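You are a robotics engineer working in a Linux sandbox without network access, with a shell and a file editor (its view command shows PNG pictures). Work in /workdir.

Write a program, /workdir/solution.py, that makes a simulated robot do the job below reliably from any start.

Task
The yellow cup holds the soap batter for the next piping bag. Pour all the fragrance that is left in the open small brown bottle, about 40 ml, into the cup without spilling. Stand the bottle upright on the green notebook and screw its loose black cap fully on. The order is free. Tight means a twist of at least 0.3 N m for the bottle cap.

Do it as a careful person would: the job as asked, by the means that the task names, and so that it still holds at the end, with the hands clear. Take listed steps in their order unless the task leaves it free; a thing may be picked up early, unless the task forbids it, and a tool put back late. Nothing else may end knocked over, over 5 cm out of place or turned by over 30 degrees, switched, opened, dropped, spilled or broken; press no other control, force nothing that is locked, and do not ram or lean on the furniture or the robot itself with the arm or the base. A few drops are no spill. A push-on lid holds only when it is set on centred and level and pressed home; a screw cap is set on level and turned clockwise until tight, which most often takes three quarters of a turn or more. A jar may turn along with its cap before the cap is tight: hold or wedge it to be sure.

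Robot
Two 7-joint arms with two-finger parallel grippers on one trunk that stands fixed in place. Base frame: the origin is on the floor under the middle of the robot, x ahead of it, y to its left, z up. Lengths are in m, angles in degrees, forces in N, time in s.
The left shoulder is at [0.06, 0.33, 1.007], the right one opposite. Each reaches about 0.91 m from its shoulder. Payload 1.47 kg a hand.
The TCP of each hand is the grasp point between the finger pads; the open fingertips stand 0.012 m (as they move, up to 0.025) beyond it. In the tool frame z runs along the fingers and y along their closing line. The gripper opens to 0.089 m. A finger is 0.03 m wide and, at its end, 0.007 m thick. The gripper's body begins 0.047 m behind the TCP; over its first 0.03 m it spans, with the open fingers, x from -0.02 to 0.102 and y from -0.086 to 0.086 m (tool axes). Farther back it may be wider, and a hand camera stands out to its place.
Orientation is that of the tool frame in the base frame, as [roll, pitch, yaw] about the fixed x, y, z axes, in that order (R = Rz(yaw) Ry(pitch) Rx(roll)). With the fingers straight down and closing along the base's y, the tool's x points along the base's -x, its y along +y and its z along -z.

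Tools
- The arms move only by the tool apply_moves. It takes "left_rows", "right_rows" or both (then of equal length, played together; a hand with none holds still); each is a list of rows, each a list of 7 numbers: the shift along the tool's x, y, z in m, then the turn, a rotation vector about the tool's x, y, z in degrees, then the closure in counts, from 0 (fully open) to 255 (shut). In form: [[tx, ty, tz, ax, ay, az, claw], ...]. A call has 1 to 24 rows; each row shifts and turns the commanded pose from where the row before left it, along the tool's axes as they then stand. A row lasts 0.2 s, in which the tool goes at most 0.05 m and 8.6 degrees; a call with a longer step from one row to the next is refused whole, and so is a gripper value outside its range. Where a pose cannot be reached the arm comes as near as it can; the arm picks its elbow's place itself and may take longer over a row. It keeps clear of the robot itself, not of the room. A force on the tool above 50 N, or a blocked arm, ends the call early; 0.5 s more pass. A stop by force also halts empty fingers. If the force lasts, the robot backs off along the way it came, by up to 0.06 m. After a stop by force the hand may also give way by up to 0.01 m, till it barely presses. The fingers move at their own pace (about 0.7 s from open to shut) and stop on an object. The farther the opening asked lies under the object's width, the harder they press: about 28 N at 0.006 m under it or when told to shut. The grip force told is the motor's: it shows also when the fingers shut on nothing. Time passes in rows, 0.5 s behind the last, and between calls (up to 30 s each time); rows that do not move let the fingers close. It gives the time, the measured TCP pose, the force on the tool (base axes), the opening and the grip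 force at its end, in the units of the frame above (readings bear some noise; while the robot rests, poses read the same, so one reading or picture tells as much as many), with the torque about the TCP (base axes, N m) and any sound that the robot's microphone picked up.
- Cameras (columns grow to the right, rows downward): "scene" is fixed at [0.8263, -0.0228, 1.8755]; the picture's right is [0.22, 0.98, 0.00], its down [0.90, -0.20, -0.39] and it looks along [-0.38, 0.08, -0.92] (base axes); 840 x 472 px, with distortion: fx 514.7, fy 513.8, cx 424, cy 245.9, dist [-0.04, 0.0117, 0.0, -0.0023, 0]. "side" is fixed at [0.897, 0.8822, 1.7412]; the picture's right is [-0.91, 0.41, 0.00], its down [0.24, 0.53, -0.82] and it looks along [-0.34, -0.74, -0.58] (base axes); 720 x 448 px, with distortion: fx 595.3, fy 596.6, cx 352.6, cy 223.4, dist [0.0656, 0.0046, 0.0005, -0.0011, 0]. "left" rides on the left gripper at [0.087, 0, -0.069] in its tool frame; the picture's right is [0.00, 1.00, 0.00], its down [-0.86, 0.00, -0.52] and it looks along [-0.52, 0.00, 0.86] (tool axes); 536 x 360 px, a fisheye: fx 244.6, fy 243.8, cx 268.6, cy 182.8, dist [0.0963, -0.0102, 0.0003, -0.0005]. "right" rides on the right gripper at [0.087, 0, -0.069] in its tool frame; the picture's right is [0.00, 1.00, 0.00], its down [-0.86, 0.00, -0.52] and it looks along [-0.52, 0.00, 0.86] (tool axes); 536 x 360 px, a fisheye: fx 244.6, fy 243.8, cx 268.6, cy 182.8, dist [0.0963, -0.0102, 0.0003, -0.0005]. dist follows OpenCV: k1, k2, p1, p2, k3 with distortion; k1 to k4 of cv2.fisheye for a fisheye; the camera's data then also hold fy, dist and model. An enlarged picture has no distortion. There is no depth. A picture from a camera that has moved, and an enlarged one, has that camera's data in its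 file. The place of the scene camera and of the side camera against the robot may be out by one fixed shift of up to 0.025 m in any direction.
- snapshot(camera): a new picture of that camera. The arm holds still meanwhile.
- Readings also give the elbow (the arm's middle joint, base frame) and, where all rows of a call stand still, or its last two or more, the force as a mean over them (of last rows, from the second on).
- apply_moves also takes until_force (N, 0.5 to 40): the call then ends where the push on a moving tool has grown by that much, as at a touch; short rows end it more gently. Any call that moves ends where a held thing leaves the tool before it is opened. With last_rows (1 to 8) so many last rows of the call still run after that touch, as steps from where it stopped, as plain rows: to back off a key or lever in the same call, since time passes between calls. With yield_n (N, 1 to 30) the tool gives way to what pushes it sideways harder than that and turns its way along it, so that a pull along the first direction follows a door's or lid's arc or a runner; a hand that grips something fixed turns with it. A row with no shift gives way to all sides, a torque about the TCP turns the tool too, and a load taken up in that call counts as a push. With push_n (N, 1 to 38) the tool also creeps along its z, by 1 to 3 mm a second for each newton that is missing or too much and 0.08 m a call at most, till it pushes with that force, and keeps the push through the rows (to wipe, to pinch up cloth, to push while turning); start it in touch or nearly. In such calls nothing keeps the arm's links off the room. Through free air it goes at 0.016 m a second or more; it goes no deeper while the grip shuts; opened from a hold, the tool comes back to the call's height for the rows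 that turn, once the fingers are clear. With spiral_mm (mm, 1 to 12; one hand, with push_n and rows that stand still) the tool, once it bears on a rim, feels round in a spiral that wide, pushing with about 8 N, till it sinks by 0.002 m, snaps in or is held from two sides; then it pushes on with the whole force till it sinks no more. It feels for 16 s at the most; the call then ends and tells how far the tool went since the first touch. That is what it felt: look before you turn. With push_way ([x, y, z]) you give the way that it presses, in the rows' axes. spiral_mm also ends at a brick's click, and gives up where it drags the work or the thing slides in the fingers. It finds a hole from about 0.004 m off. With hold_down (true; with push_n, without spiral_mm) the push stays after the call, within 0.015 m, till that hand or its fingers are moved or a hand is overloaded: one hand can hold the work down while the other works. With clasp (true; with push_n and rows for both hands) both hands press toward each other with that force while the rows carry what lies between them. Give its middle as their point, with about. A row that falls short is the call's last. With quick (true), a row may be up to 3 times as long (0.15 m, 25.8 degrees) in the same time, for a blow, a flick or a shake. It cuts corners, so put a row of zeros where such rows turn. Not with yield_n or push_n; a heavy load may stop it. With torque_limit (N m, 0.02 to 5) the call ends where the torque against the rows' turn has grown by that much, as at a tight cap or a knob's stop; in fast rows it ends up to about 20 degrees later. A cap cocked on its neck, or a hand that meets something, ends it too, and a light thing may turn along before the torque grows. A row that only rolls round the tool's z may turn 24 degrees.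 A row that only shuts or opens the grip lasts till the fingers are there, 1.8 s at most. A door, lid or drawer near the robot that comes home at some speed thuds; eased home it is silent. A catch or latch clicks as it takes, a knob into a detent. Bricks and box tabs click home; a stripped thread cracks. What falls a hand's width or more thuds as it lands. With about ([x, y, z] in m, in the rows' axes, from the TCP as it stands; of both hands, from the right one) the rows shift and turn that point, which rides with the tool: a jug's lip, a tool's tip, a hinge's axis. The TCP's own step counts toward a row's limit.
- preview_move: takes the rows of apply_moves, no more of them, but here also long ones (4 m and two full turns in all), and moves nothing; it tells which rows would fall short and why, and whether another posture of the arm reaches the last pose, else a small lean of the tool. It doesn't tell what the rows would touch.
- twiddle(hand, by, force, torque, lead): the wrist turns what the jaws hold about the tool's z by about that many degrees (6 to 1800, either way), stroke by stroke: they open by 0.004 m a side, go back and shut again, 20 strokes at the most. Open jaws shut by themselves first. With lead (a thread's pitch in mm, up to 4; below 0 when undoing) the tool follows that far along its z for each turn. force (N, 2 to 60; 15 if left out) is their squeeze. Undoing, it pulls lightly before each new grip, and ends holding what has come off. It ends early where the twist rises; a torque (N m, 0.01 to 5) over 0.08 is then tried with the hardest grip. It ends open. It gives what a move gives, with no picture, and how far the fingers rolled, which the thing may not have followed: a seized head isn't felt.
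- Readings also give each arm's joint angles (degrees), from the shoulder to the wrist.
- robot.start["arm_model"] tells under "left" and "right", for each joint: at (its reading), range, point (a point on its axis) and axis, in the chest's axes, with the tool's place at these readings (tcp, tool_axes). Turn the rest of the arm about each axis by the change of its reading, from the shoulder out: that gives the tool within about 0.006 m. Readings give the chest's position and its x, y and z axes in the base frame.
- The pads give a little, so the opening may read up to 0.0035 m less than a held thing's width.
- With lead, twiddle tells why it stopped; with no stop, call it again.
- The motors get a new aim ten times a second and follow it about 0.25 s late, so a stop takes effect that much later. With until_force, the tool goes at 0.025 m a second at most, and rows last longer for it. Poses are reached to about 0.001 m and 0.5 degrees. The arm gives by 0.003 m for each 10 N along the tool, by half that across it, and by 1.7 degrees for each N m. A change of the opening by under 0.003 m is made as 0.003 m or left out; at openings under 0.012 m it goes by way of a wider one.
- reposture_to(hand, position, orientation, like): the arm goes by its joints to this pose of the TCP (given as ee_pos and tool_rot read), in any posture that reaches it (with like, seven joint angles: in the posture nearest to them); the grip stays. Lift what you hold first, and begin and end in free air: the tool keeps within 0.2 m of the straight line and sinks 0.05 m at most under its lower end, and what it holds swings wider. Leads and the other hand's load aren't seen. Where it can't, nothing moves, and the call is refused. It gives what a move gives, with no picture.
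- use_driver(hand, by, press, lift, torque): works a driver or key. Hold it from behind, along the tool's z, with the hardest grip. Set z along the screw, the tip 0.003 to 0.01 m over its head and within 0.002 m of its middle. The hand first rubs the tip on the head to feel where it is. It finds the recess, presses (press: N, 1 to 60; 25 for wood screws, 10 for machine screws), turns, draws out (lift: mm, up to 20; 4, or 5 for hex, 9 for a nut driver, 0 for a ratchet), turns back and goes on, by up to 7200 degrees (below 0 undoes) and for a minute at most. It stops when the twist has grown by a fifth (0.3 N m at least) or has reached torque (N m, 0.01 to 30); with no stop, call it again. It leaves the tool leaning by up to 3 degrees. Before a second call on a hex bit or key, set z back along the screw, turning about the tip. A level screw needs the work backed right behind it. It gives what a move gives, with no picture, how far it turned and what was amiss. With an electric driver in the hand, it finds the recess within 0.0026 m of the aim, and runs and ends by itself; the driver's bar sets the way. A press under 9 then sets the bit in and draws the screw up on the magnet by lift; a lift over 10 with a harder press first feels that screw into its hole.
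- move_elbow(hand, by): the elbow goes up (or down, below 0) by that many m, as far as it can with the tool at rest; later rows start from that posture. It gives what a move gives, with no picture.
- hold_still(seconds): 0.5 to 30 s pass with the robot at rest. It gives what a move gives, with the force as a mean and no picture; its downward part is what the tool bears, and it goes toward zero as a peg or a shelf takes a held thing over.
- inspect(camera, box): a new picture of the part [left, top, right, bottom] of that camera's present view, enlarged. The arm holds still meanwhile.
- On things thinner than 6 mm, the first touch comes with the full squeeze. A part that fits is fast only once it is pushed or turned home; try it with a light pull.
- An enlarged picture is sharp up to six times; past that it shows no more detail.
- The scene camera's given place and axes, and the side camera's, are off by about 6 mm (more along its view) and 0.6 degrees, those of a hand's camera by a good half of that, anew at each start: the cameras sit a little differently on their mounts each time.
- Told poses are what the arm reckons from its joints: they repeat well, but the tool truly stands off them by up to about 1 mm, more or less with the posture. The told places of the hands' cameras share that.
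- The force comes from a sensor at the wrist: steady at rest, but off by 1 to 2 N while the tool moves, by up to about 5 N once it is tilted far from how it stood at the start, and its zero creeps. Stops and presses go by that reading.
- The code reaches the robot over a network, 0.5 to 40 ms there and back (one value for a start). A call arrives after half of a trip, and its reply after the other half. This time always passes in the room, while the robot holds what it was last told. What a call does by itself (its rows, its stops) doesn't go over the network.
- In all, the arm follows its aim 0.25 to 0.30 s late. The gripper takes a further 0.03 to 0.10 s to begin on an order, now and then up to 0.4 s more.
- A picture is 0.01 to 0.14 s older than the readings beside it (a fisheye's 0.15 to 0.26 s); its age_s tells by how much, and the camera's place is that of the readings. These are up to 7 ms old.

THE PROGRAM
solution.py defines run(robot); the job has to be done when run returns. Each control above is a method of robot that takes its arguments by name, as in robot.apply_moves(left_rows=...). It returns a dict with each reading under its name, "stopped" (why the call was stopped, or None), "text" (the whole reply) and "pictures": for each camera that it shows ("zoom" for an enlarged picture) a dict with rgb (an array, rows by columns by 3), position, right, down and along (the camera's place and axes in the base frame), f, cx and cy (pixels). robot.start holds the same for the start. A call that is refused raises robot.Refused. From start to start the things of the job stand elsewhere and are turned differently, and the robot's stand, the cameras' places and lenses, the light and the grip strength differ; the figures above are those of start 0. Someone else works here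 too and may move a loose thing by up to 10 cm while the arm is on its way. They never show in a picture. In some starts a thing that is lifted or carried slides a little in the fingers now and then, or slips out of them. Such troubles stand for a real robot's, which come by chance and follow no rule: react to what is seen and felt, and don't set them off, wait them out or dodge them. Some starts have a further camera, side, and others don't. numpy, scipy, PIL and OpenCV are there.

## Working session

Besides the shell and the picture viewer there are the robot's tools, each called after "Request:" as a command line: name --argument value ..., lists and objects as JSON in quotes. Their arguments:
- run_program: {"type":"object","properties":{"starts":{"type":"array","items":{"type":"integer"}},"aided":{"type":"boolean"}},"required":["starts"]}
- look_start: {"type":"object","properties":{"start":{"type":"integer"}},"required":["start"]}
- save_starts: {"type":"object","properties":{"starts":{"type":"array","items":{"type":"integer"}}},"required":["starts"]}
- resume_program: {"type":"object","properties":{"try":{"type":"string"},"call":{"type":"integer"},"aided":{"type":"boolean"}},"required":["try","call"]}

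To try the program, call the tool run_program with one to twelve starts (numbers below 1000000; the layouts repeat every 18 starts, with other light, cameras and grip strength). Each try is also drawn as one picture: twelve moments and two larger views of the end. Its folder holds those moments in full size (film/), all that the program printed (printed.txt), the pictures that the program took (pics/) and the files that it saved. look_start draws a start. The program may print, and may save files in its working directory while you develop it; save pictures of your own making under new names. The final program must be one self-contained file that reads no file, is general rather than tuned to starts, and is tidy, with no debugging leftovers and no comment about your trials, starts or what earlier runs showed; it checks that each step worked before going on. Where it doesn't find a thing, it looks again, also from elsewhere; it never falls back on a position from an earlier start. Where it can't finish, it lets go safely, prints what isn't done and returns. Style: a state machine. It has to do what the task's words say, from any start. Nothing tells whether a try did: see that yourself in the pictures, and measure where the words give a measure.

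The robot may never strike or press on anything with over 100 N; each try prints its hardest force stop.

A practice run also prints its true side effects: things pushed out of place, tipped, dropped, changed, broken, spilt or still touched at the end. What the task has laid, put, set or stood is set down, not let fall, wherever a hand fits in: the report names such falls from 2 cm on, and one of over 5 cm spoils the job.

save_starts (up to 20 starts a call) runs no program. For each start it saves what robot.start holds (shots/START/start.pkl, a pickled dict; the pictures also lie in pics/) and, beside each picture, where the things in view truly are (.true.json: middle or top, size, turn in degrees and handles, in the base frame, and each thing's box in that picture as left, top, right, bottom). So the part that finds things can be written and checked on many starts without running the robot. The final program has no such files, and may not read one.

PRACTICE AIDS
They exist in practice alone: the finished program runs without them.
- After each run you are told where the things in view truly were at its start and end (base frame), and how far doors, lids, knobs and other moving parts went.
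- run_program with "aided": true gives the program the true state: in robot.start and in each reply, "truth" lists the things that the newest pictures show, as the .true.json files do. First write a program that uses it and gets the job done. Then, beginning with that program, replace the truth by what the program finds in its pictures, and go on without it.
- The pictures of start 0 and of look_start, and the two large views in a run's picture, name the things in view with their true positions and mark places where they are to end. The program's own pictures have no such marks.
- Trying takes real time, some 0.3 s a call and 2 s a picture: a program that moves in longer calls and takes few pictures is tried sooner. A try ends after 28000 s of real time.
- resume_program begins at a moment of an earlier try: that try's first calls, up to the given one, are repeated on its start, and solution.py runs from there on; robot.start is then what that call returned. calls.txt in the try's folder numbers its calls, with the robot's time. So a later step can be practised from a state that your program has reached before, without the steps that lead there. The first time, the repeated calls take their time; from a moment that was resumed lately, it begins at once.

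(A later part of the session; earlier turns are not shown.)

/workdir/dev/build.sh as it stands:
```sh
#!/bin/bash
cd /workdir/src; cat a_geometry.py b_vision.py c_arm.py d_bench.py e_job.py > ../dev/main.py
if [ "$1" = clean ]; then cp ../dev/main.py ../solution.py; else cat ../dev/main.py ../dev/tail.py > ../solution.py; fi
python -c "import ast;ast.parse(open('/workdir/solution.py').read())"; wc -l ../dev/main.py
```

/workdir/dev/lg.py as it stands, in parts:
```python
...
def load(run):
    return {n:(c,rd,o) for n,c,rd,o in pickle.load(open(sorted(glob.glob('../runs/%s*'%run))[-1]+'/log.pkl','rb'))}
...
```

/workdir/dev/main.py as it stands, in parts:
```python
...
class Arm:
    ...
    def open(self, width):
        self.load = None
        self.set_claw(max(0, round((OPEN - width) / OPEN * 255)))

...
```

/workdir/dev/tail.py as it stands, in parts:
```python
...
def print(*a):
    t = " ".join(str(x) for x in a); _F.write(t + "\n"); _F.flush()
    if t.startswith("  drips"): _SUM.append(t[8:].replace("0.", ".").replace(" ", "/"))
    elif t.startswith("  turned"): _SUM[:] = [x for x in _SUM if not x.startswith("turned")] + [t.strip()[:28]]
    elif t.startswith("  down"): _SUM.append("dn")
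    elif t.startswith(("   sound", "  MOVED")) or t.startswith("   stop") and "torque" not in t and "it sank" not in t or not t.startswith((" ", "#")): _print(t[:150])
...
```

Request:
run_program --starts '[103,112,113,114]' --aided true

```text
start 103: the program ran to its end; ended at 306 s after 248 calls; force stops 0; side effects: fragrance is still touched; picture: runs/051_start103/film.png
truly, at the start (base frame, m): fragrance bottle middle [0.778, 0.065, 0.956], turned -125.0 degrees; plastic cup middle [0.68, 0.207, 0.959], turned -161.0 degrees; notebook middle [0.629, -0.259, 0.906], turned 151.0 degrees
truly, at the end (base frame, m): fragrance bottle middle [0.623, -0.261, 0.969], turned -157.0 degrees; plastic cup middle [0.68, 0.207, 0.959], turned -161.0 degrees; notebook middle [0.629, -0.259, 0.906], turned 151.0 degrees; bottle cap middle [0.623, -0.26, 1.023], turned -122.0 degrees; tare key middle [0.812, -0.299, 0.935], slid to -0.0 (shut 0.0, open 0.002); teaspoon middle [0.63, -0.47, 0.907], turned -15.0 degrees; star nozzle middle [0.819, -0.11, 0.909], turned -163.0 degrees; digital scale middle [0.911, -0.313, 0.921], turned -135.0 degrees; silicone spatula middle [0.588, -0.58, 0.904], turned -6.0 degrees; clear piping bag middle [0.974, -0.11, 0.908]; batter jug middle [0.811, -0.621, 0.973], turned 30.0 degrees; top right unit drawer middle [0.667, -0.65, 0.779], slid to 0.0 (shut 0.0, open 0.475)
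truly, parts that move: yellow clip bar turns from 0 (shut) to 60 (open) degrees: 52 at the start, 52 to 52 on the way, 52 at the end; tare key slides from 0 (shut) to 2 (open) mm: -0 at the start, -0 to -0 on the way, -0 at the end; yellow clip hook turns from 0 (shut) to 20 (open) degrees: -0 at the start, -0 to -0 on the way, -0 at the end; top right unit drawer slides from 0 (shut) to 475 (open) mm: 0 at the start, 0 to 0 on the way, 0 at the end; second right unit drawer slides from 0 (shut) to 475 (open) mm: 0 at the start, 0 to 0 on the way, 0 at the end
FAULT back
seat_cap: injected
take_cap: the fingertips did not meet the ground beside the cap
reached screwing err [-1.3 -0.0 -2.5] tilt 0
The job is done.
cpu 17 dn dn dn dn dn SP

start 112: the program ran to its end; ended at 226 s after 187 calls; force stops 0; side effects: fragrance is still touched; picture: runs/051_start112/film.png
truly, at the start (base frame, m): fragrance bottle middle [0.624, 0.016, 0.956], turned 159.0 degrees; plastic cup middle [0.575, 0.141, 0.959], turned 20.0 degrees; notebook middle [0.499, -0.324, 0.906], turned 8.0 degrees; bottle cap middle [0.45, 0.0, 0.908], turned -90.0 degrees
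truly, at the end (base frame, m): fragrance bottle middle [0.504, -0.329, 0.969], turned 122.0 degrees; plastic cup middle [0.575, 0.141, 0.959], turned 20.0 degrees; notebook middle [0.499, -0.324, 0.906], turned 8.0 degrees; bottle cap middle [0.504, -0.329, 1.023], turned -89.0 degrees; teaspoon middle [0.53, -0.52, 0.907], turned -15.0 degrees; tare key middle [0.712, -0.349, 0.935], slid to -0.0 (shut 0.0, open 0.002); star nozzle middle [0.719, -0.16, 0.909], turned -163.0 degrees; silicone spatula middle [0.488, -0.63, 0.904], turned -6.0 degrees; digital scale middle [0.811, -0.363, 0.921], turned -135.0 degrees; batter jug middle [0.711, -0.671, 0.973], turned 30.0 degrees; clear piping bag middle [0.874, -0.16, 0.908]
truly, parts that move: yellow clip bar turns from 0 (shut) to 60 (open) degrees: 52 at the start, 52 to 52 on the way, 52 at the end; tare key slides from 0 (shut) to 2 (open) mm: -0 at the start, -0 to -0 on the way, -0 at the end; yellow clip hook turns from 0 (shut) to 20 (open) degrees: -0 at the start, -0 to -0 on the way, -0 at the end; top right unit drawer slides from 0 (shut) to 475 (open) mm: 0 at the start, 0 to 0 on the way, 0 at the end
FAULT back2
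seat_cap: injected
reached screwing err [-1.1 -0.1 -0.8] tilt 0
The job is done.
cpu 13 dn dn dn

start 113: the program ran to its end; ended at 143 s after 117 calls; force stops 0; side effects: fragrance is still touched; picture: runs/051_start113/film.png
truly, at the start (base frame, m): fragrance bottle middle [0.655, 0.026, 0.956], turned -178.0 degrees; plastic cup middle [0.666, 0.197, 0.959], turned -30.0 degrees; notebook middle [0.531, -0.137, 0.906], turned 99.0 degrees; bottle cap middle [0.55, 0.0, 0.908], turned -90.0 degrees
truly, at the end (base frame, m): fragrance bottle middle [0.533, -0.136, 0.969], turned 154.0 degrees; plastic cup middle [0.666, 0.197, 0.959], turned -30.0 degrees; notebook middle [0.531, -0.137, 0.906], turned 99.0 degrees; bottle cap middle [0.533, -0.136, 1.023], turned -83.0 degrees; star nozzle middle [0.819, -0.16, 0.909], turned -163.0 degrees; tare key middle [0.812, -0.349, 0.935], slid to -0.0 (shut 0.0, open 0.002); teaspoon middle [0.63, -0.52, 0.907], turned -15.0 degrees; clear piping bag middle [0.974, -0.16, 0.908]
truly, parts that move: tare key slides from 0 (shut) to 2 (open) mm: -0 at the start, -0 to -0 on the way, -0 at the end; yellow clip bar turns from 0 (shut) to 60 (open) degrees: 52 at the start, 52 to 52 on the way, 52 at the end; yellow clip hook turns from 0 (shut) to 20 (open) degrees: -0 at the start, -0 to -0 on the way, -0 at the end
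FAULT edge4
reached screwing err [-1.6  1.1 -0.1] tilt 0
The job is done.
cpu 10 dn SP

start 114: the program ran to its end; ended at 137 s after 121 calls; force stops 0; side effects: fragrance is still touched; picture: runs/051_start114/film.png
truly, at the start (base frame, m): fragrance bottle middle [0.64, 0.126, 0.956], turned -167.0 degrees; plastic cup middle [0.591, 0.396, 0.959], turned -97.0 degrees; notebook middle [0.516, -0.147, 0.906], turned -3.0 degrees; bottle cap middle [0.5, 0.05, 0.908], turned -90.0 degrees
truly, at the end (base frame, m): fragrance bottle middle [0.519, -0.154, 0.969], turned 157.0 degrees; plastic cup middle [0.591, 0.396, 0.959], turned -97.0 degrees; notebook middle [0.516, -0.147, 0.906], turned -3.0 degrees; bottle cap middle [0.52, -0.154, 1.023], turned -90.0 degrees; star nozzle middle [0.769, -0.11, 0.909], turned -163.0 degrees; teaspoon middle [0.58, -0.47, 0.907], turned -15.0 degrees; digital scale middle [0.861, -0.313, 0.921], turned -135.0 degrees; clear piping bag middle [0.924, -0.11, 0.908]; silicone spatula middle [0.537, -0.58, 0.904], turned -6.0 degrees
truly, parts that move: yellow clip bar turns from 0 (shut) to 60 (open) degrees: 52 at the start, 52 to 52 on the way, 52 at the end; tare key slides from 0 (shut) to 2 (open) mm: -0 at the start, -0 to -0 on the way, -0 at the end; yellow clip hook turns from 0 (shut) to 20 (open) degrees: -0 at the start, -0 to -0 on the way, -0 at the end
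FAULT edge
reached screwing err [-1.0  0.3 -0.5] tilt 0
The job is done.
cpu 9 dn
```

```bash
cd /workdir; sed -n '/injected/,$p' runs/051_start103/trace.txt | head -48; dev/build.sh clean; grep -n -i "trial\|debug\|start [0-9]\|earlier\|TODO\|open(\"\|pickle\|truth" solution.py
```

```text
seat_cap: injected
# recover 111 t 131.7
  feel True z 0.9594 foot 0.9112
  down {'bottle': [622, -260, 911], 'cup': [671, 208, 898]}
  feel True z 0.9249 foot 0.8979
  down {'bottle': [622, -260, 911], 'cup': [671, 208, 898], 'cap': [728, -304, 898]}
# survey 131 t 164.8
  find cap scene err [-2.8 -2.8 -2.5] tilt 0 False
# take_cap 135 t 167.5
  confirm cap err [-5.2 -2.6 -2.5] tilt 0 [ 0.0  0.0 10.0]
  feel True z 0.9382 
take_cap: the fingertips did not meet the ground beside the cap
# recover 150 t 185.6
# survey 157 t 195.8
  find cap scene err [-2.8 -2.8 -2.5] tilt 0 False
# take_cap 161 t 198.3
  confirm cap err [-3.5  1.0 -2.5] tilt 0 [ 0.0  0.0 10.0]
  feel True z 0.9251 
# shift_cap 180 t 220.9
  feel True z 0.9282 foot 0.8924
  down {'bottle': [617, -266, 911], 'cup': [671, 208, 898], 'cap': [621, -420, 898]}
# recover 184 t 229.1
# survey 191 t 238.8
  find cap scene err [-2.8 -3.9 -2.5] tilt 0 False
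# take_cap 195 t 241.4
  confirm cap err [-3.7  0.6 -2.5] tilt 0 [ 0.0  0.0 10.0]
  feel True z 0.9228 
# carry_cap 214 t 262.1
# hold_bottle 215 t 266.4
  confirm bottle err [-0.9  1.3 -2.5] tilt 0
  confirm bottle err [-1.2  1.0 -2.5] tilt 0
  confirm bottle err [-1.3  1.0 -2.5] tilt 0
# seat_cap 232 t 283.6
  grip 238 l [-45.0   0.0  19.3] 15 err [-1.2  1.2 -1.8] tilt 0 w 0.0468
  cap fit (array([-2.5, -0.5, -1.3]), '0.92 0.56')
  grip 238 r [-1.8 -0.5 24.3] 90 err [-3.3 -0.2 -2.4] tilt 1 w 0.0284
  feel True z 1.0467 foot 1.0224
  feel True z 1.0467 foot 1.0224
  spiral stopped in row 5 (right hand): it sank and bears again, or is held from two sides; the commanded pose is now the measured one [0.6213, -0.2606, 1.037] [-0.5, -0.5, 0.6] [-0.0021, 0.0001, -0.0096] 302.9
   stop 245 stopped in row 5 (right hand): it sank and bears again, or is held from two sides; the com
reached screwing err [-1.3 -0.0 -2.5] tilt 0
The job is done.
cpu 17 dn dn dn dn dn SP
1774 ../dev/main.py
```

Request:
run_program --starts '[153,154,155,156,157,158,159,160,161,162,163,164]'

```text
start 153: the program ran to its end; ended at 323 s after 266 calls; force stops 0; side effects: none; picture: runs/052_start153/film.png
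truly, at the start (base frame, m): fragrance bottle middle [0.598, 0.061, 0.956], turned 163.0 degrees; plastic cup middle [0.622, 0.265, 0.959], turned 86.0 degrees; notebook middle [0.563, -0.308, 0.906], turned -89.0 degrees; bottle cap middle [0.5, 0.0, 0.908], turned -90.0 degrees
truly, at the end (base frame, m): fragrance bottle middle [0.556, -0.314, 0.969], turned 124.0 degrees; plastic cup middle [0.622, 0.265, 0.959], turned 86.0 degrees; notebook middle [0.563, -0.308, 0.906], turned -89.0 degrees; bottle cap middle [0.556, -0.314, 1.02], turned -94.0 degrees; teaspoon middle [0.58, -0.52, 0.907], turned -15.0 degrees; silicone spatula middle [0.538, -0.63, 0.904], turned -6.0 degrees
truly, parts that move: yellow clip bar turns from 0 (shut) to 60 (open) degrees: 52 at the start, 52 to 52 on the way, 52 at the end; yellow clip hook turns from 0 (shut) to 20 (open) degrees: -0 at the start, -0 to -0 on the way, -0 at the end; left bench cupboard door turns from 0 (shut) to 108 (open) degrees: 0 at the start, 0 to 0 on the way, 0 at the end; tare key slides from 0 (shut) to 2 (open) mm: -0 at the start, -0 to -0 on the way, -0 at the end; top right unit drawer slides from 0 (shut) to 475 (open) mm: 0 at the start, 0 to 0 on the way, 0 at the end
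The cap is tight at 0.41 N m, after 352 degrees.
The job is done.

start 154: the program ran to its end; ended at 323 s after 264 calls; force stops 0; side effects: none; picture: runs/052_start154/film.png
truly, at the start (base frame, m): fragrance bottle middle [0.599, 0.031, 0.956], turned 77.0 degrees; plastic cup middle [0.534, 0.309, 0.959], turned -14.0 degrees; notebook middle [0.455, -0.2, 0.906], turned -3.0 degrees; bottle cap middle [0.45, 0.05, 0.908], turned -90.0 degrees
truly, at the end (base frame, m): fragrance bottle middle [0.457, -0.208, 0.969], turned 46.0 degrees; plastic cup middle [0.534, 0.309, 0.959], turned -14.0 degrees; notebook middle [0.455, -0.2, 0.906], turned -3.0 degrees; silicone spatula middle [0.488, -0.58, 0.904], turned -6.0 degrees; teaspoon middle [0.53, -0.47, 0.907], turned -15.0 degrees; bottle cap middle [0.457, -0.208, 1.02], turned -86.0 degrees; batter jug middle [0.711, -0.621, 0.973], turned 30.0 degrees
truly, parts that move: tare key slides from 0 (shut) to 2 (open) mm: -0 at the start, -0 to -0 on the way, -0 at the end; yellow clip bar turns from 0 (shut) to 60 (open) degrees: 52 at the start, 52 to 52 on the way, 52 at the end; yellow clip hook turns from 0 (shut) to 20 (open) degrees: -0 at the start, -0 to -0 on the way, -0 at the end
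The cap is tight at 0.43 N m, after 358 degrees.
The job is done.

start 155: the program ran to its end; ended at 296 s after 244 calls; force stops 0; side effects: none; picture: runs/052_start155/film.png
truly, at the start (base frame, m): fragrance bottle middle [0.719, 0.013, 0.956], turned -34.0 degrees; plastic cup middle [0.686, 0.192, 0.959], turned 180.0 degrees; notebook middle [0.553, -0.316, 0.906], turned 132.0 degrees
truly, at the end (base frame, m): fragrance bottle middle [0.555, -0.321, 0.969], turned -64.0 degrees; plastic cup middle [0.686, 0.192, 0.959], turned 180.0 degrees; notebook middle [0.553, -0.316, 0.906], turned 132.0 degrees; bottle cap middle [0.555, -0.321, 1.02], turned -79.0 degrees; silicone spatula middle [0.588, -0.63, 0.904], turned -6.0 degrees; teaspoon middle [0.63, -0.52, 0.907], turned -15.0 degrees
truly, parts that move: tare key slides from 0 (shut) to 2 (open) mm: -0 at the start, -0 to -0 on the way, -0 at the end; yellow clip bar turns from 0 (shut) to 60 (open) degrees: 52 at the start, 52 to 52 on the way, 52 at the end; yellow clip hook turns from 0 (shut) to 20 (open) degrees: -0 at the start, -0 to -0 on the way, -0 at the end; top right unit drawer slides from 0 (shut) to 475 (open) mm: 0 at the start, 0 to 0 on the way, 0 at the end
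The cap is tight at 0.42 N m, after 352 degrees.
The job is done.

start 156: the program ran to its end; ended at 297 s after 244 calls; force stops 0; side effects: none; picture: runs/052_start156/film.png
truly, at the start (base frame, m): fragrance bottle middle [0.6, 0.047, 0.956], turned 107.0 degrees; plastic cup middle [0.626, 0.26, 0.959], turned 24.0 degrees; notebook middle [0.574, -0.234, 0.906], turned 149.0 degrees; bottle cap middle [0.5, 0.0, 0.908], turned -90.0 degrees
truly, at the end (base frame, m): fragrance bottle middle [0.572, -0.241, 0.969], turned 78.0 degrees; plastic cup middle [0.626, 0.26, 0.959], turned 24.0 degrees; notebook middle [0.574, -0.234, 0.906], turned 149.0 degrees; bottle cap middle [0.572, -0.241, 1.02], turned -80.0 degrees; teaspoon middle [0.58, -0.52, 0.907], turned -15.0 degrees; silicone spatula middle [0.537, -0.63, 0.904], turned -6.0 degrees
truly, parts that move: yellow clip bar turns from 0 (shut) to 60 (open) degrees: 52 at the start, 52 to 52 on the way, 52 at the end; yellow clip hook turns from 0 (shut) to 20 (open) degrees: -0 at the start, -0 to -0 on the way, -0 at the end; tare key slides from 0 (shut) to 2 (open) mm: -0 at the start, -0 to -0 on the way, -0 at the end
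The cap is tight at 0.42 N m, after 352 degrees.
The job is done.

start 157: the program ran to its end; ended at 316 s after 261 calls; force stops 0; side effects: none; picture: runs/052_start157/film.png
truly, at the start (base frame, m): fragrance bottle middle [0.778, 0.065, 0.956], turned -125.0 degrees; plastic cup middle [0.68, 0.207, 0.959], turned -161.0 degrees; notebook middle [0.629, -0.259, 0.906], turned 151.0 degrees; bottle cap middle [0.55, 0.05, 0.908], turned -90.0 degrees
truly, at the end (base frame, m): fragrance bottle middle [0.629, -0.262, 0.969], turned -161.0 degrees; plastic cup middle [0.68, 0.207, 0.959], turned -161.0 degrees; notebook middle [0.629, -0.259, 0.906], turned 151.0 degrees; bottle cap middle [0.629, -0.262, 1.02], turned -88.0 degrees; silicone spatula middle [0.588, -0.58, 0.904], turned -6.0 degrees; teaspoon middle [0.63, -0.47, 0.907], turned -15.0 degrees
truly, parts that move: yellow clip bar turns from 0 (shut) to 60 (open) degrees: 52 at the start, 52 to 52 on the way, 52 at the end; tare key slides from 0 (shut) to 2 (open) mm: -0 at the start, -0 to -0 on the way, -0 at the end; yellow clip hook turns from 0 (shut) to 20 (open) degrees: -0 at the start, -0 to -0 on the way, -0 at the end; top right unit drawer slides from 0 (shut) to 475 (open) mm: 0 at the start, 0 to 0 on the way, 0 at the end
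The cap is tight at 0.44 N m, after 360 degrees.
The job is done.

start 158: the program ran to its end; ended at 307 s after 248 calls; force stops 0; side effects: none; picture: runs/052_start158/film.png
truly, at the start (base frame, m): fragrance bottle middle [0.666, -0.036, 0.956], turned 61.0 degrees; plastic cup middle [0.666, 0.157, 0.959], turned -36.0 degrees; notebook middle [0.57, -0.298, 0.906], turned 105.0 degrees; bottle cap middle [0.55, 0.0, 0.908], turned -90.0 degrees
truly, at the end (base frame, m): fragrance bottle middle [0.569, -0.301, 0.969], turned 18.0 degrees; plastic cup middle [0.666, 0.157, 0.959], turned -36.0 degrees; notebook middle [0.57, -0.298, 0.906], turned 105.0 degrees; bottle cap middle [0.569, -0.301, 1.02], turned -91.0 degrees; silicone spatula middle [0.587, -0.63, 0.904], turned -6.0 degrees; teaspoon middle [0.63, -0.52, 0.907], turned -15.0 degrees
truly, parts that move: tare key slides from 0 (shut) to 2 (open) mm: -0 at the start, -0 to -0 on the way, -0 at the end; yellow clip bar turns from 0 (shut) to 60 (open) degrees: 52 at the start, 52 to 52 on the way, 52 at the end; yellow clip hook turns from 0 (shut) to 20 (open) degrees: -0 at the start, -0 to -0 on the way, -0 at the end
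The cap is tight at 0.42 N m, after 353 degrees.
The job is done.

start 159: the program ran to its end; ended at 292 s after 239 calls; force stops 0; side effects: none; picture: runs/052_start159/film.png
truly, at the start (base frame, m): fragrance bottle middle [0.692, 0.066, 0.956], turned 153.0 degrees; plastic cup middle [0.675, 0.233, 0.959], turned -115.0 degrees; notebook middle [0.562, -0.248, 0.906], turned -45.0 degrees; bottle cap middle [0.55, 0.05, 0.908], turned -90.0 degrees
truly, at the end (base frame, m): fragrance bottle middle [0.563, -0.252, 0.969], turned 129.0 degrees; plastic cup middle [0.675, 0.233, 0.959], turned -115.0 degrees; notebook middle [0.562, -0.248, 0.906], turned -45.0 degrees; bottle cap middle [0.563, -0.252, 1.02], turned -81.0 degrees; silicone spatula middle [0.587, -0.58, 0.904], turned -6.0 degrees; teaspoon middle [0.63, -0.47, 0.907], turned -15.0 degrees
truly, parts that move: tare key slides from 0 (shut) to 2 (open) mm: -0 at the start, -0 to -0 on the way, -0 at the end; yellow clip bar turns from 0 (shut) to 60 (open) degrees: 52 at the start, 52 to 52 on the way, 52 at the end; yellow clip hook turns from 0 (shut) to 20 (open) degrees: -0 at the start, -0 to -0 on the way, -0 at the end; top right unit drawer slides from 0 (shut) to 475 (open) mm: 0 at the start, 0 to 0 on the way, 0 at the end
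The cap is tight at 0.43 N m, after 351 degrees.
The job is done.

start 160: the program ran to its end; ended at 305 s after 248 calls; force stops 0; side effects: none; picture: runs/052_start160/film.png
truly, at the start (base frame, m): fragrance bottle middle [0.687, 0.007, 0.956], turned -162.0 degrees; plastic cup middle [0.593, 0.141, 0.959], turned -167.0 degrees; notebook middle [0.498, -0.312, 0.906], turned -157.0 degrees; bottle cap middle [0.5, 0.0, 0.908], turned -90.0 degrees
truly, at the end (base frame, m): fragrance bottle middle [0.498, -0.319, 0.969], turned 158.0 degrees; plastic cup middle [0.593, 0.141, 0.959], turned -167.0 degrees; notebook middle [0.498, -0.312, 0.906], turned -157.0 degrees; bottle cap middle [0.498, -0.319, 1.02], turned -76.0 degrees; teaspoon middle [0.58, -0.52, 0.907], turned -15.0 degrees; silicone spatula middle [0.537, -0.63, 0.904], turned -6.0 degrees
truly, parts that move: tare key slides from 0 (shut) to 2 (open) mm: -0 at the start, -0 to -0 on the way, -0 at the end; yellow clip bar turns from 0 (shut) to 60 (open) degrees: 52 at the start, 52 to 52 on the way, 52 at the end; yellow clip hook turns from 0 (shut) to 20 (open) degrees: -0 at the start, -0 to -0 on the way, -0 at the end; top right unit drawer slides from 0 (shut) to 475 (open) mm: 0 at the start, 0 to 0 on the way, 0 at the end
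The cap is tight at 0.42 N m, after 354 degrees.
The job is done.

start 161: the program ran to its end; ended at 298 s after 246 calls; force stops 0; side effects: none; picture: runs/052_start161/film.png
truly, at the start (base frame, m): fragrance bottle middle [0.584, -0.051, 0.956], turned 69.0 degrees; plastic cup middle [0.588, 0.147, 0.959], turned 78.0 degrees; notebook middle [0.555, -0.218, 0.906], turned 93.0 degrees; bottle cap middle [0.5, 0.0, 0.908], turned -90.0 degrees
truly, at the end (base frame, m): fragrance bottle middle [0.557, -0.217, 0.969], turned 55.0 degrees; plastic cup middle [0.588, 0.147, 0.959], turned 78.0 degrees; notebook middle [0.555, -0.218, 0.906], turned 93.0 degrees; teaspoon middle [0.58, -0.52, 0.907], turned -15.0 degrees; silicone spatula middle [0.538, -0.63, 0.904], turned -6.0 degrees; bottle cap middle [0.557, -0.217, 1.02], turned -87.0 degrees
truly, parts that move: tare key slides from 0 (shut) to 2 (open) mm: -0 at the start, -0 to -0 on the way, -0 at the end; yellow clip bar turns from 0 (shut) to 60 (open) degrees: 52 at the start, 52 to 52 on the way, 52 at the end; yellow clip hook turns from 0 (shut) to 20 (open) degrees: -0 at the start, -0 to -0 on the way, -0 at the end
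The cap is tight at 0.43 N m, after 352 degrees.
The job is done.

start 162: the program ran to its end; ended at 298 s after 249 calls; force stops 0; side effects: none; picture: runs/052_start162/film.png
truly, at the start (base frame, m): fragrance bottle middle [0.763, 0.027, 0.956], turned -143.0 degrees; plastic cup middle [0.662, 0.186, 0.959], turned 84.0 degrees; notebook middle [0.615, -0.152, 0.906], turned -7.0 degrees
truly, at the end (base frame, m): fragrance bottle middle [0.613, -0.153, 0.969], turned -180.0 degrees; plastic cup middle [0.662, 0.186, 0.959], turned 84.0 degrees; notebook middle [0.615, -0.152, 0.906], turned -7.0 degrees; silicone spatula middle [0.587, -0.58, 0.904], turned -6.0 degrees; teaspoon middle [0.63, -0.47, 0.907], turned -15.0 degrees
truly, parts that move: tare key slides from 0 (shut) to 2 (open) mm: -0 at the start, -0 to -0 on the way, -0 at the end; yellow clip bar turns from 0 (shut) to 60 (open) degrees: 52 at the start, 52 to 52 on the way, 52 at the end; yellow clip hook turns from 0 (shut) to 20 (open) degrees: -0 at the start, -0 to -0 on the way, -0 at the end
The cap is tight at 0.43 N m, after 357 degrees.
The job is done.

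start 163: the program ran to its end; ended at 291 s after 238 calls; force stops 0; side effects: none; picture: runs/052_start163/film.png
truly, at the start (base frame, m): fragrance bottle middle [0.587, 0.013, 0.956], turned 63.0 degrees; plastic cup middle [0.602, 0.108, 0.959], turned -22.0 degrees; notebook middle [0.498, -0.361, 0.906], turned -28.0 degrees; bottle cap middle [0.5, -0.05, 0.908], turned -90.0 degrees
truly, at the end (base frame, m): fragrance bottle middle [0.497, -0.373, 0.969], turned 13.0 degrees; plastic cup middle [0.602, 0.108, 0.959], turned -22.0 degrees; notebook middle [0.498, -0.361, 0.906], turned -28.0 degrees; bottle cap middle [0.497, -0.373, 1.02], turned -79.0 degrees; teaspoon middle [0.58, -0.57, 0.907], turned -15.0 degrees; silicone spatula middle [0.537, -0.68, 0.904], turned -6.0 degrees
truly, parts that move: yellow clip bar turns from 0 (shut) to 60 (open) degrees: 52 at the start, 52 to 52 on the way, 52 at the end; yellow clip hook turns from 0 (shut) to 20 (open) degrees: -0 at the start, -0 to -0 on the way, -0 at the end; tare key slides from 0 (shut) to 2 (open) mm: -0 at the start, -0 to -0 on the way, -0 at the end; top right unit drawer slides from 0 (shut) to 475 (open) mm: 0 at the start, 0 to 0 on the way, 0 at the end
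The cap is tight at 0.41 N m, after 352 degrees.
The job is done.

start 164: the program ran to its end; ended at 302 s after 243 calls; force stops 0; side effects: none; picture: runs/052_start164/film.png
truly, at the start (base frame, m): fragrance bottle middle [0.633, 0.053, 0.956], turned 16.0 degrees; plastic cup middle [0.637, 0.31, 0.959], turned -178.0 degrees; notebook middle [0.582, -0.232, 0.906], turned -5.0 degrees; bottle cap middle [0.5, 0.05, 0.908], turned -90.0 degrees
truly, at the end (base frame, m): fragrance bottle middle [0.581, -0.241, 0.969], turned -20.0 degrees; plastic cup middle [0.637, 0.31, 0.959], turned -178.0 degrees; notebook middle [0.582, -0.232, 0.906], turned -5.0 degrees; silicone spatula middle [0.537, -0.58, 0.904], turned -6.0 degrees; teaspoon middle [0.58, -0.47, 0.907], turned -15.0 degrees; bottle cap middle [0.581, -0.241, 1.02], turned -83.0 degrees
truly, parts that move: tare key slides from 0 (shut) to 2 (open) mm: -0 at the start, -0 to -0 on the way, -0 at the end; yellow clip bar turns from 0 (shut) to 60 (open) degrees: 52 at the start, 52 to 52 on the way, 52 at the end; yellow clip hook turns from 0 (shut) to 20 (open) degrees: -0 at the start, -0 to -0 on the way, -0 at the end
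The cap is tight at 0.41 N m, after 354 degrees.
The job is done.
```

```bash
cd /workdir; cmp solution.py runs/052_start153/solution.py && echo same; cp solution.py dev/fallback_052.py; ls runs/052_start153/film; ls runs/052_start153/pics | grep png | tr '\n' ' '; cat > dev/s11.py <<'E'
import glob, json, cv2, numpy as np
def gam(im): return np.clip(255*(im/255.)**0.7,0,255).astype(np.uint8)
ends=[]; pours=[]
for run in sorted(glob.glob('/workdir/runs/052_*')):
    im=cv2.imread(run+'/film.png')[620:980,0:640]; im=cv2.resize(gam(im),(480,270),interpolation=cv2.INTER_AREA)
    cv2.putText(im,run[-3:],(5,22),0,0.7,(0,0,255),2); ends.append(im)
    best=None
    for f in sorted(glob.glob(run+'/pics/*left.json')):
        d=json.load(open(f))
        if d['down'][2]>0.3: best=f
    p=np.zeros((270,402,3),np.uint8) if best is None else cv2.resize(gam(cv2.imread(best[:-4]+'png')),(402,270),interpolation=cv2.INTER_AREA)
    cv2.putText(p,run[-3:],(5,22),0,0.7,(0,0,255),2); pours.append(p); print(run[-3:],best and best[-14:])
cv2.imwrite('/workdir/m0.png',np.vstack([np.hstack(ends[i:i+3]) for i in range(0,12,3)]))
cv2.imwrite('/workdir/m1.png',np.vstack([np.hstack(pours[i:i+4]) for i in range(0,12,4)]))
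E
python dev/s11.py
```

```text
same
00_0s.png
01_21s.png
02_42s.png
03_64s.png
04_88s.png
05_110s.png
06_133s.png
07_157s.png
08_191s.png
09_220s.png
10_303s.png
11_323s.png
000_left.png 000_right.png 000_scene.png 000_side.png 007_scene.png 008_zoom.png 009_side.png 017_left.png 018_scene.png 021_left.png 022_scene.png 026_left.png 027_scene.png 030_left.png 037_left.png 038_scene.png 041_left.png 042_scene.png 045_left.png 046_scene.png 049_left.png 050_scene.png 052_left.png 055_left.png 059_left.png 062_left.png 066_left.png 070_left.png 073_left.png 077_left.png 080_left.png 083_left.png 088_left.png 092_left.png 098_left.png 106_left.png 112_left.png 119_left.png 120_scene.png 123_left.png 124_scene.png 127_left.png 128_scene.png 131_left.png 132_scene.png 135_left.png 136_scene.png 139_left.png 140_scene.png 152_scene.png 153_zoom.png 160_right.png 161_scene.png 164_right.png 165_scene.png 174_right.png 185_left.png 186_scene.png 190_left.png 191_scene.png 194_left.png 200_right.png 203_left.png 292_scene.png 153 /083_left.json
154 /095_left.json
155 /084_left.json
156 /083_left.json
157 /092_left.json
158 /083_left.json
159 /080_left.json
160 /082_left.json
161 /083_left.json
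162 /090_left.json
163 /081_left.json
164 /082_left.json
```

View /workdir/m0.png

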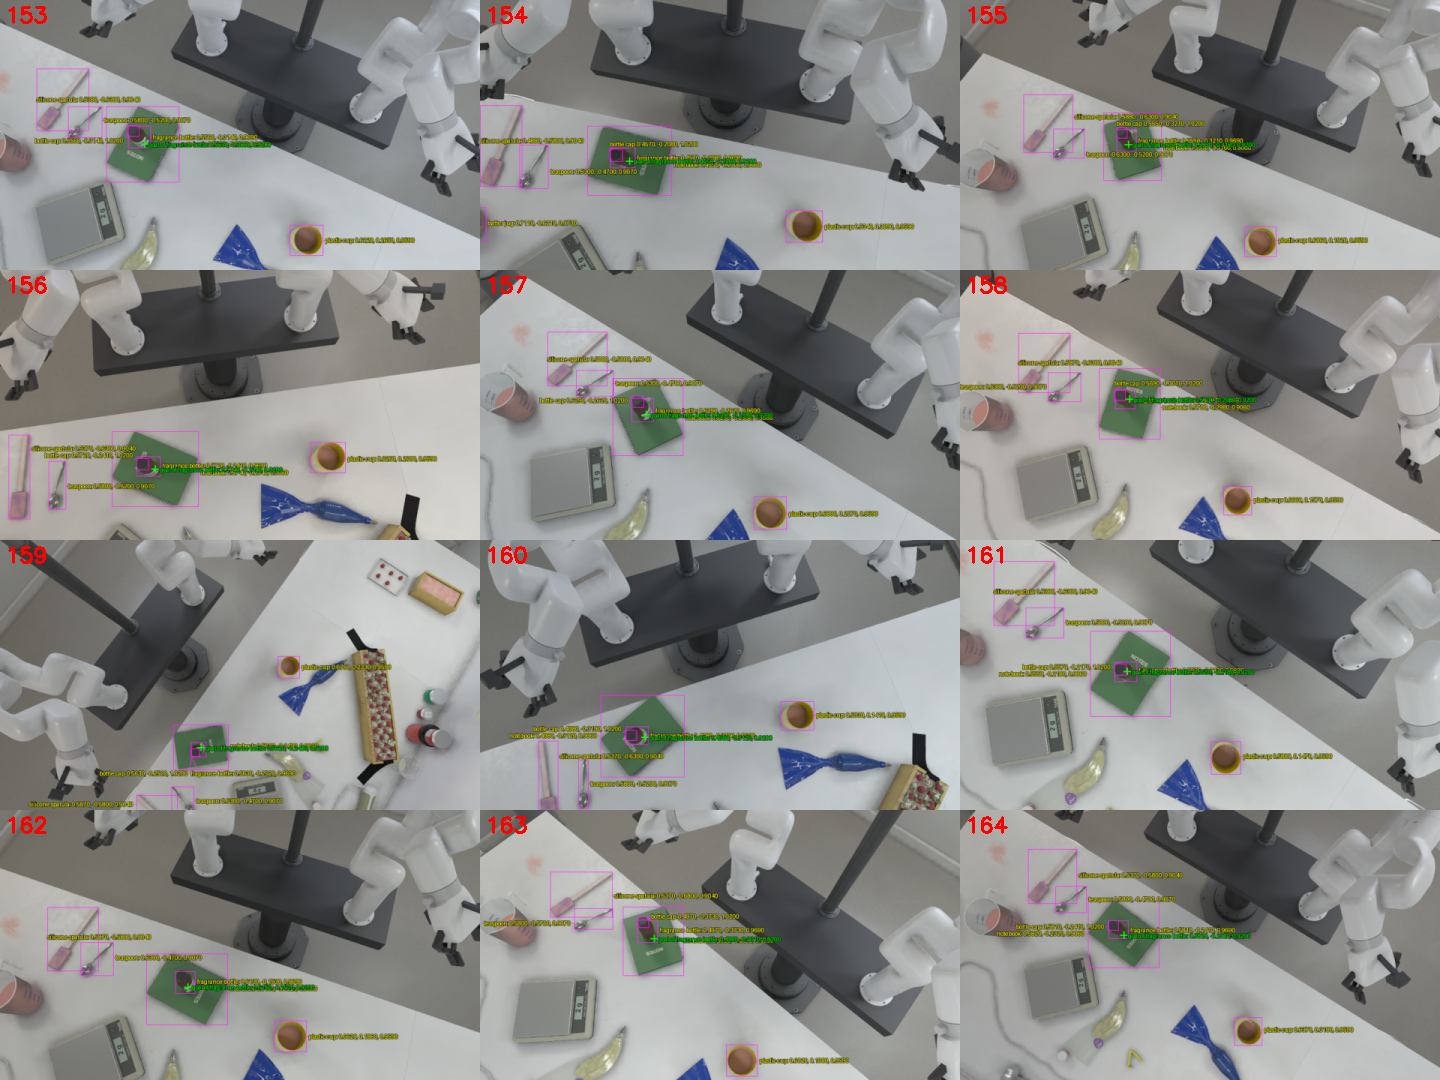

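View /workdir/m1.png

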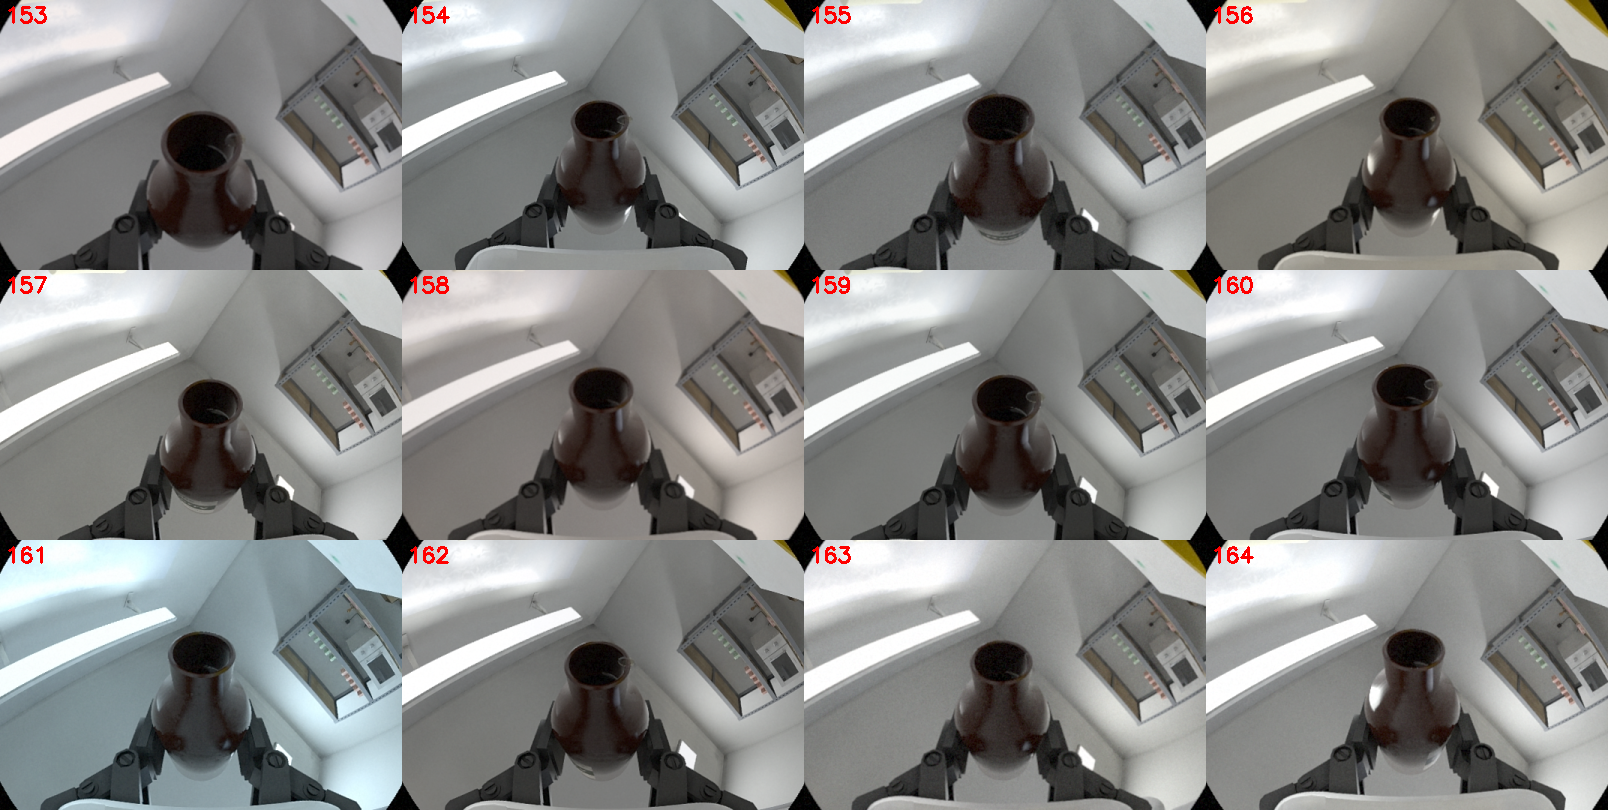

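```bash
cd /workdir; cat > dev/s12.py <<'E'
import glob, json, cv2, numpy as np
def gam(im): return np.clip(255*(im/255.)**0.6,0,255).astype(np.uint8)
rows=[]
for s in ('154','159','162'):
    run='/workdir/runs/052_start'+s; fs=[f for f in sorted(glob.glob(run+'/pics/*left.json')) if json.load(open(f))['down'][2]>0.3]
    print(s,[f[-13:-10] for f in fs])
    rows.append(np.hstack([cv2.resize(gam(cv2.imread(f[:-4]+'png'))[70:220,210:410],(400,300),interpolation=cv2.INTER_CUBIC) for f in fs[-4:]]))
run='/workdir/runs/052_start162'; f=sorted(glob.glob(run+'/pics/*scene.json'))[-1]; d=json.load(open(f))
p=np.array([0.613,-0.153,0.99])-d['position']; u=[d['cx']+d['f']*(p@d['right'])/(p@d['along']),d['cy']+d['f']*(p@d['down'])/(p@d['along'])]; u=np.int32(u)
im=gam(cv2.imread(f[:-4]+'png')); last=[cv2.resize(im[u[1]-30:u[1]+30,u[0]-40:u[0]+40],(400,300),interpolation=cv2.INTER_CUBIC)]
g=sorted(glob.glob(run+'/pics/*left.png'))[-1]; last.append(cv2.resize(gam(cv2.imread(g)),(400,300)))
for g in sorted(glob.glob(run+'/film/*.png'))[-3:-1]: last.append(cv2.resize(gam(cv2.imread(g)),(400,300),interpolation=cv2.INTER_AREA))
rows.append(np.hstack(last)); W=max(r.shape[1] for r in rows)
cv2.imwrite('/workdir/m0.png',np.vstack([np.pad(r,((0,0),(0,W-r.shape[1]),(0,0))) for r in rows]))
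E
python dev/s12.py
```

```text
154 ['000', '085', '089', '092', '095']
159 ['000', '070', '074', '077', '080']
162 ['000', '080', '084', '087', '090']
```

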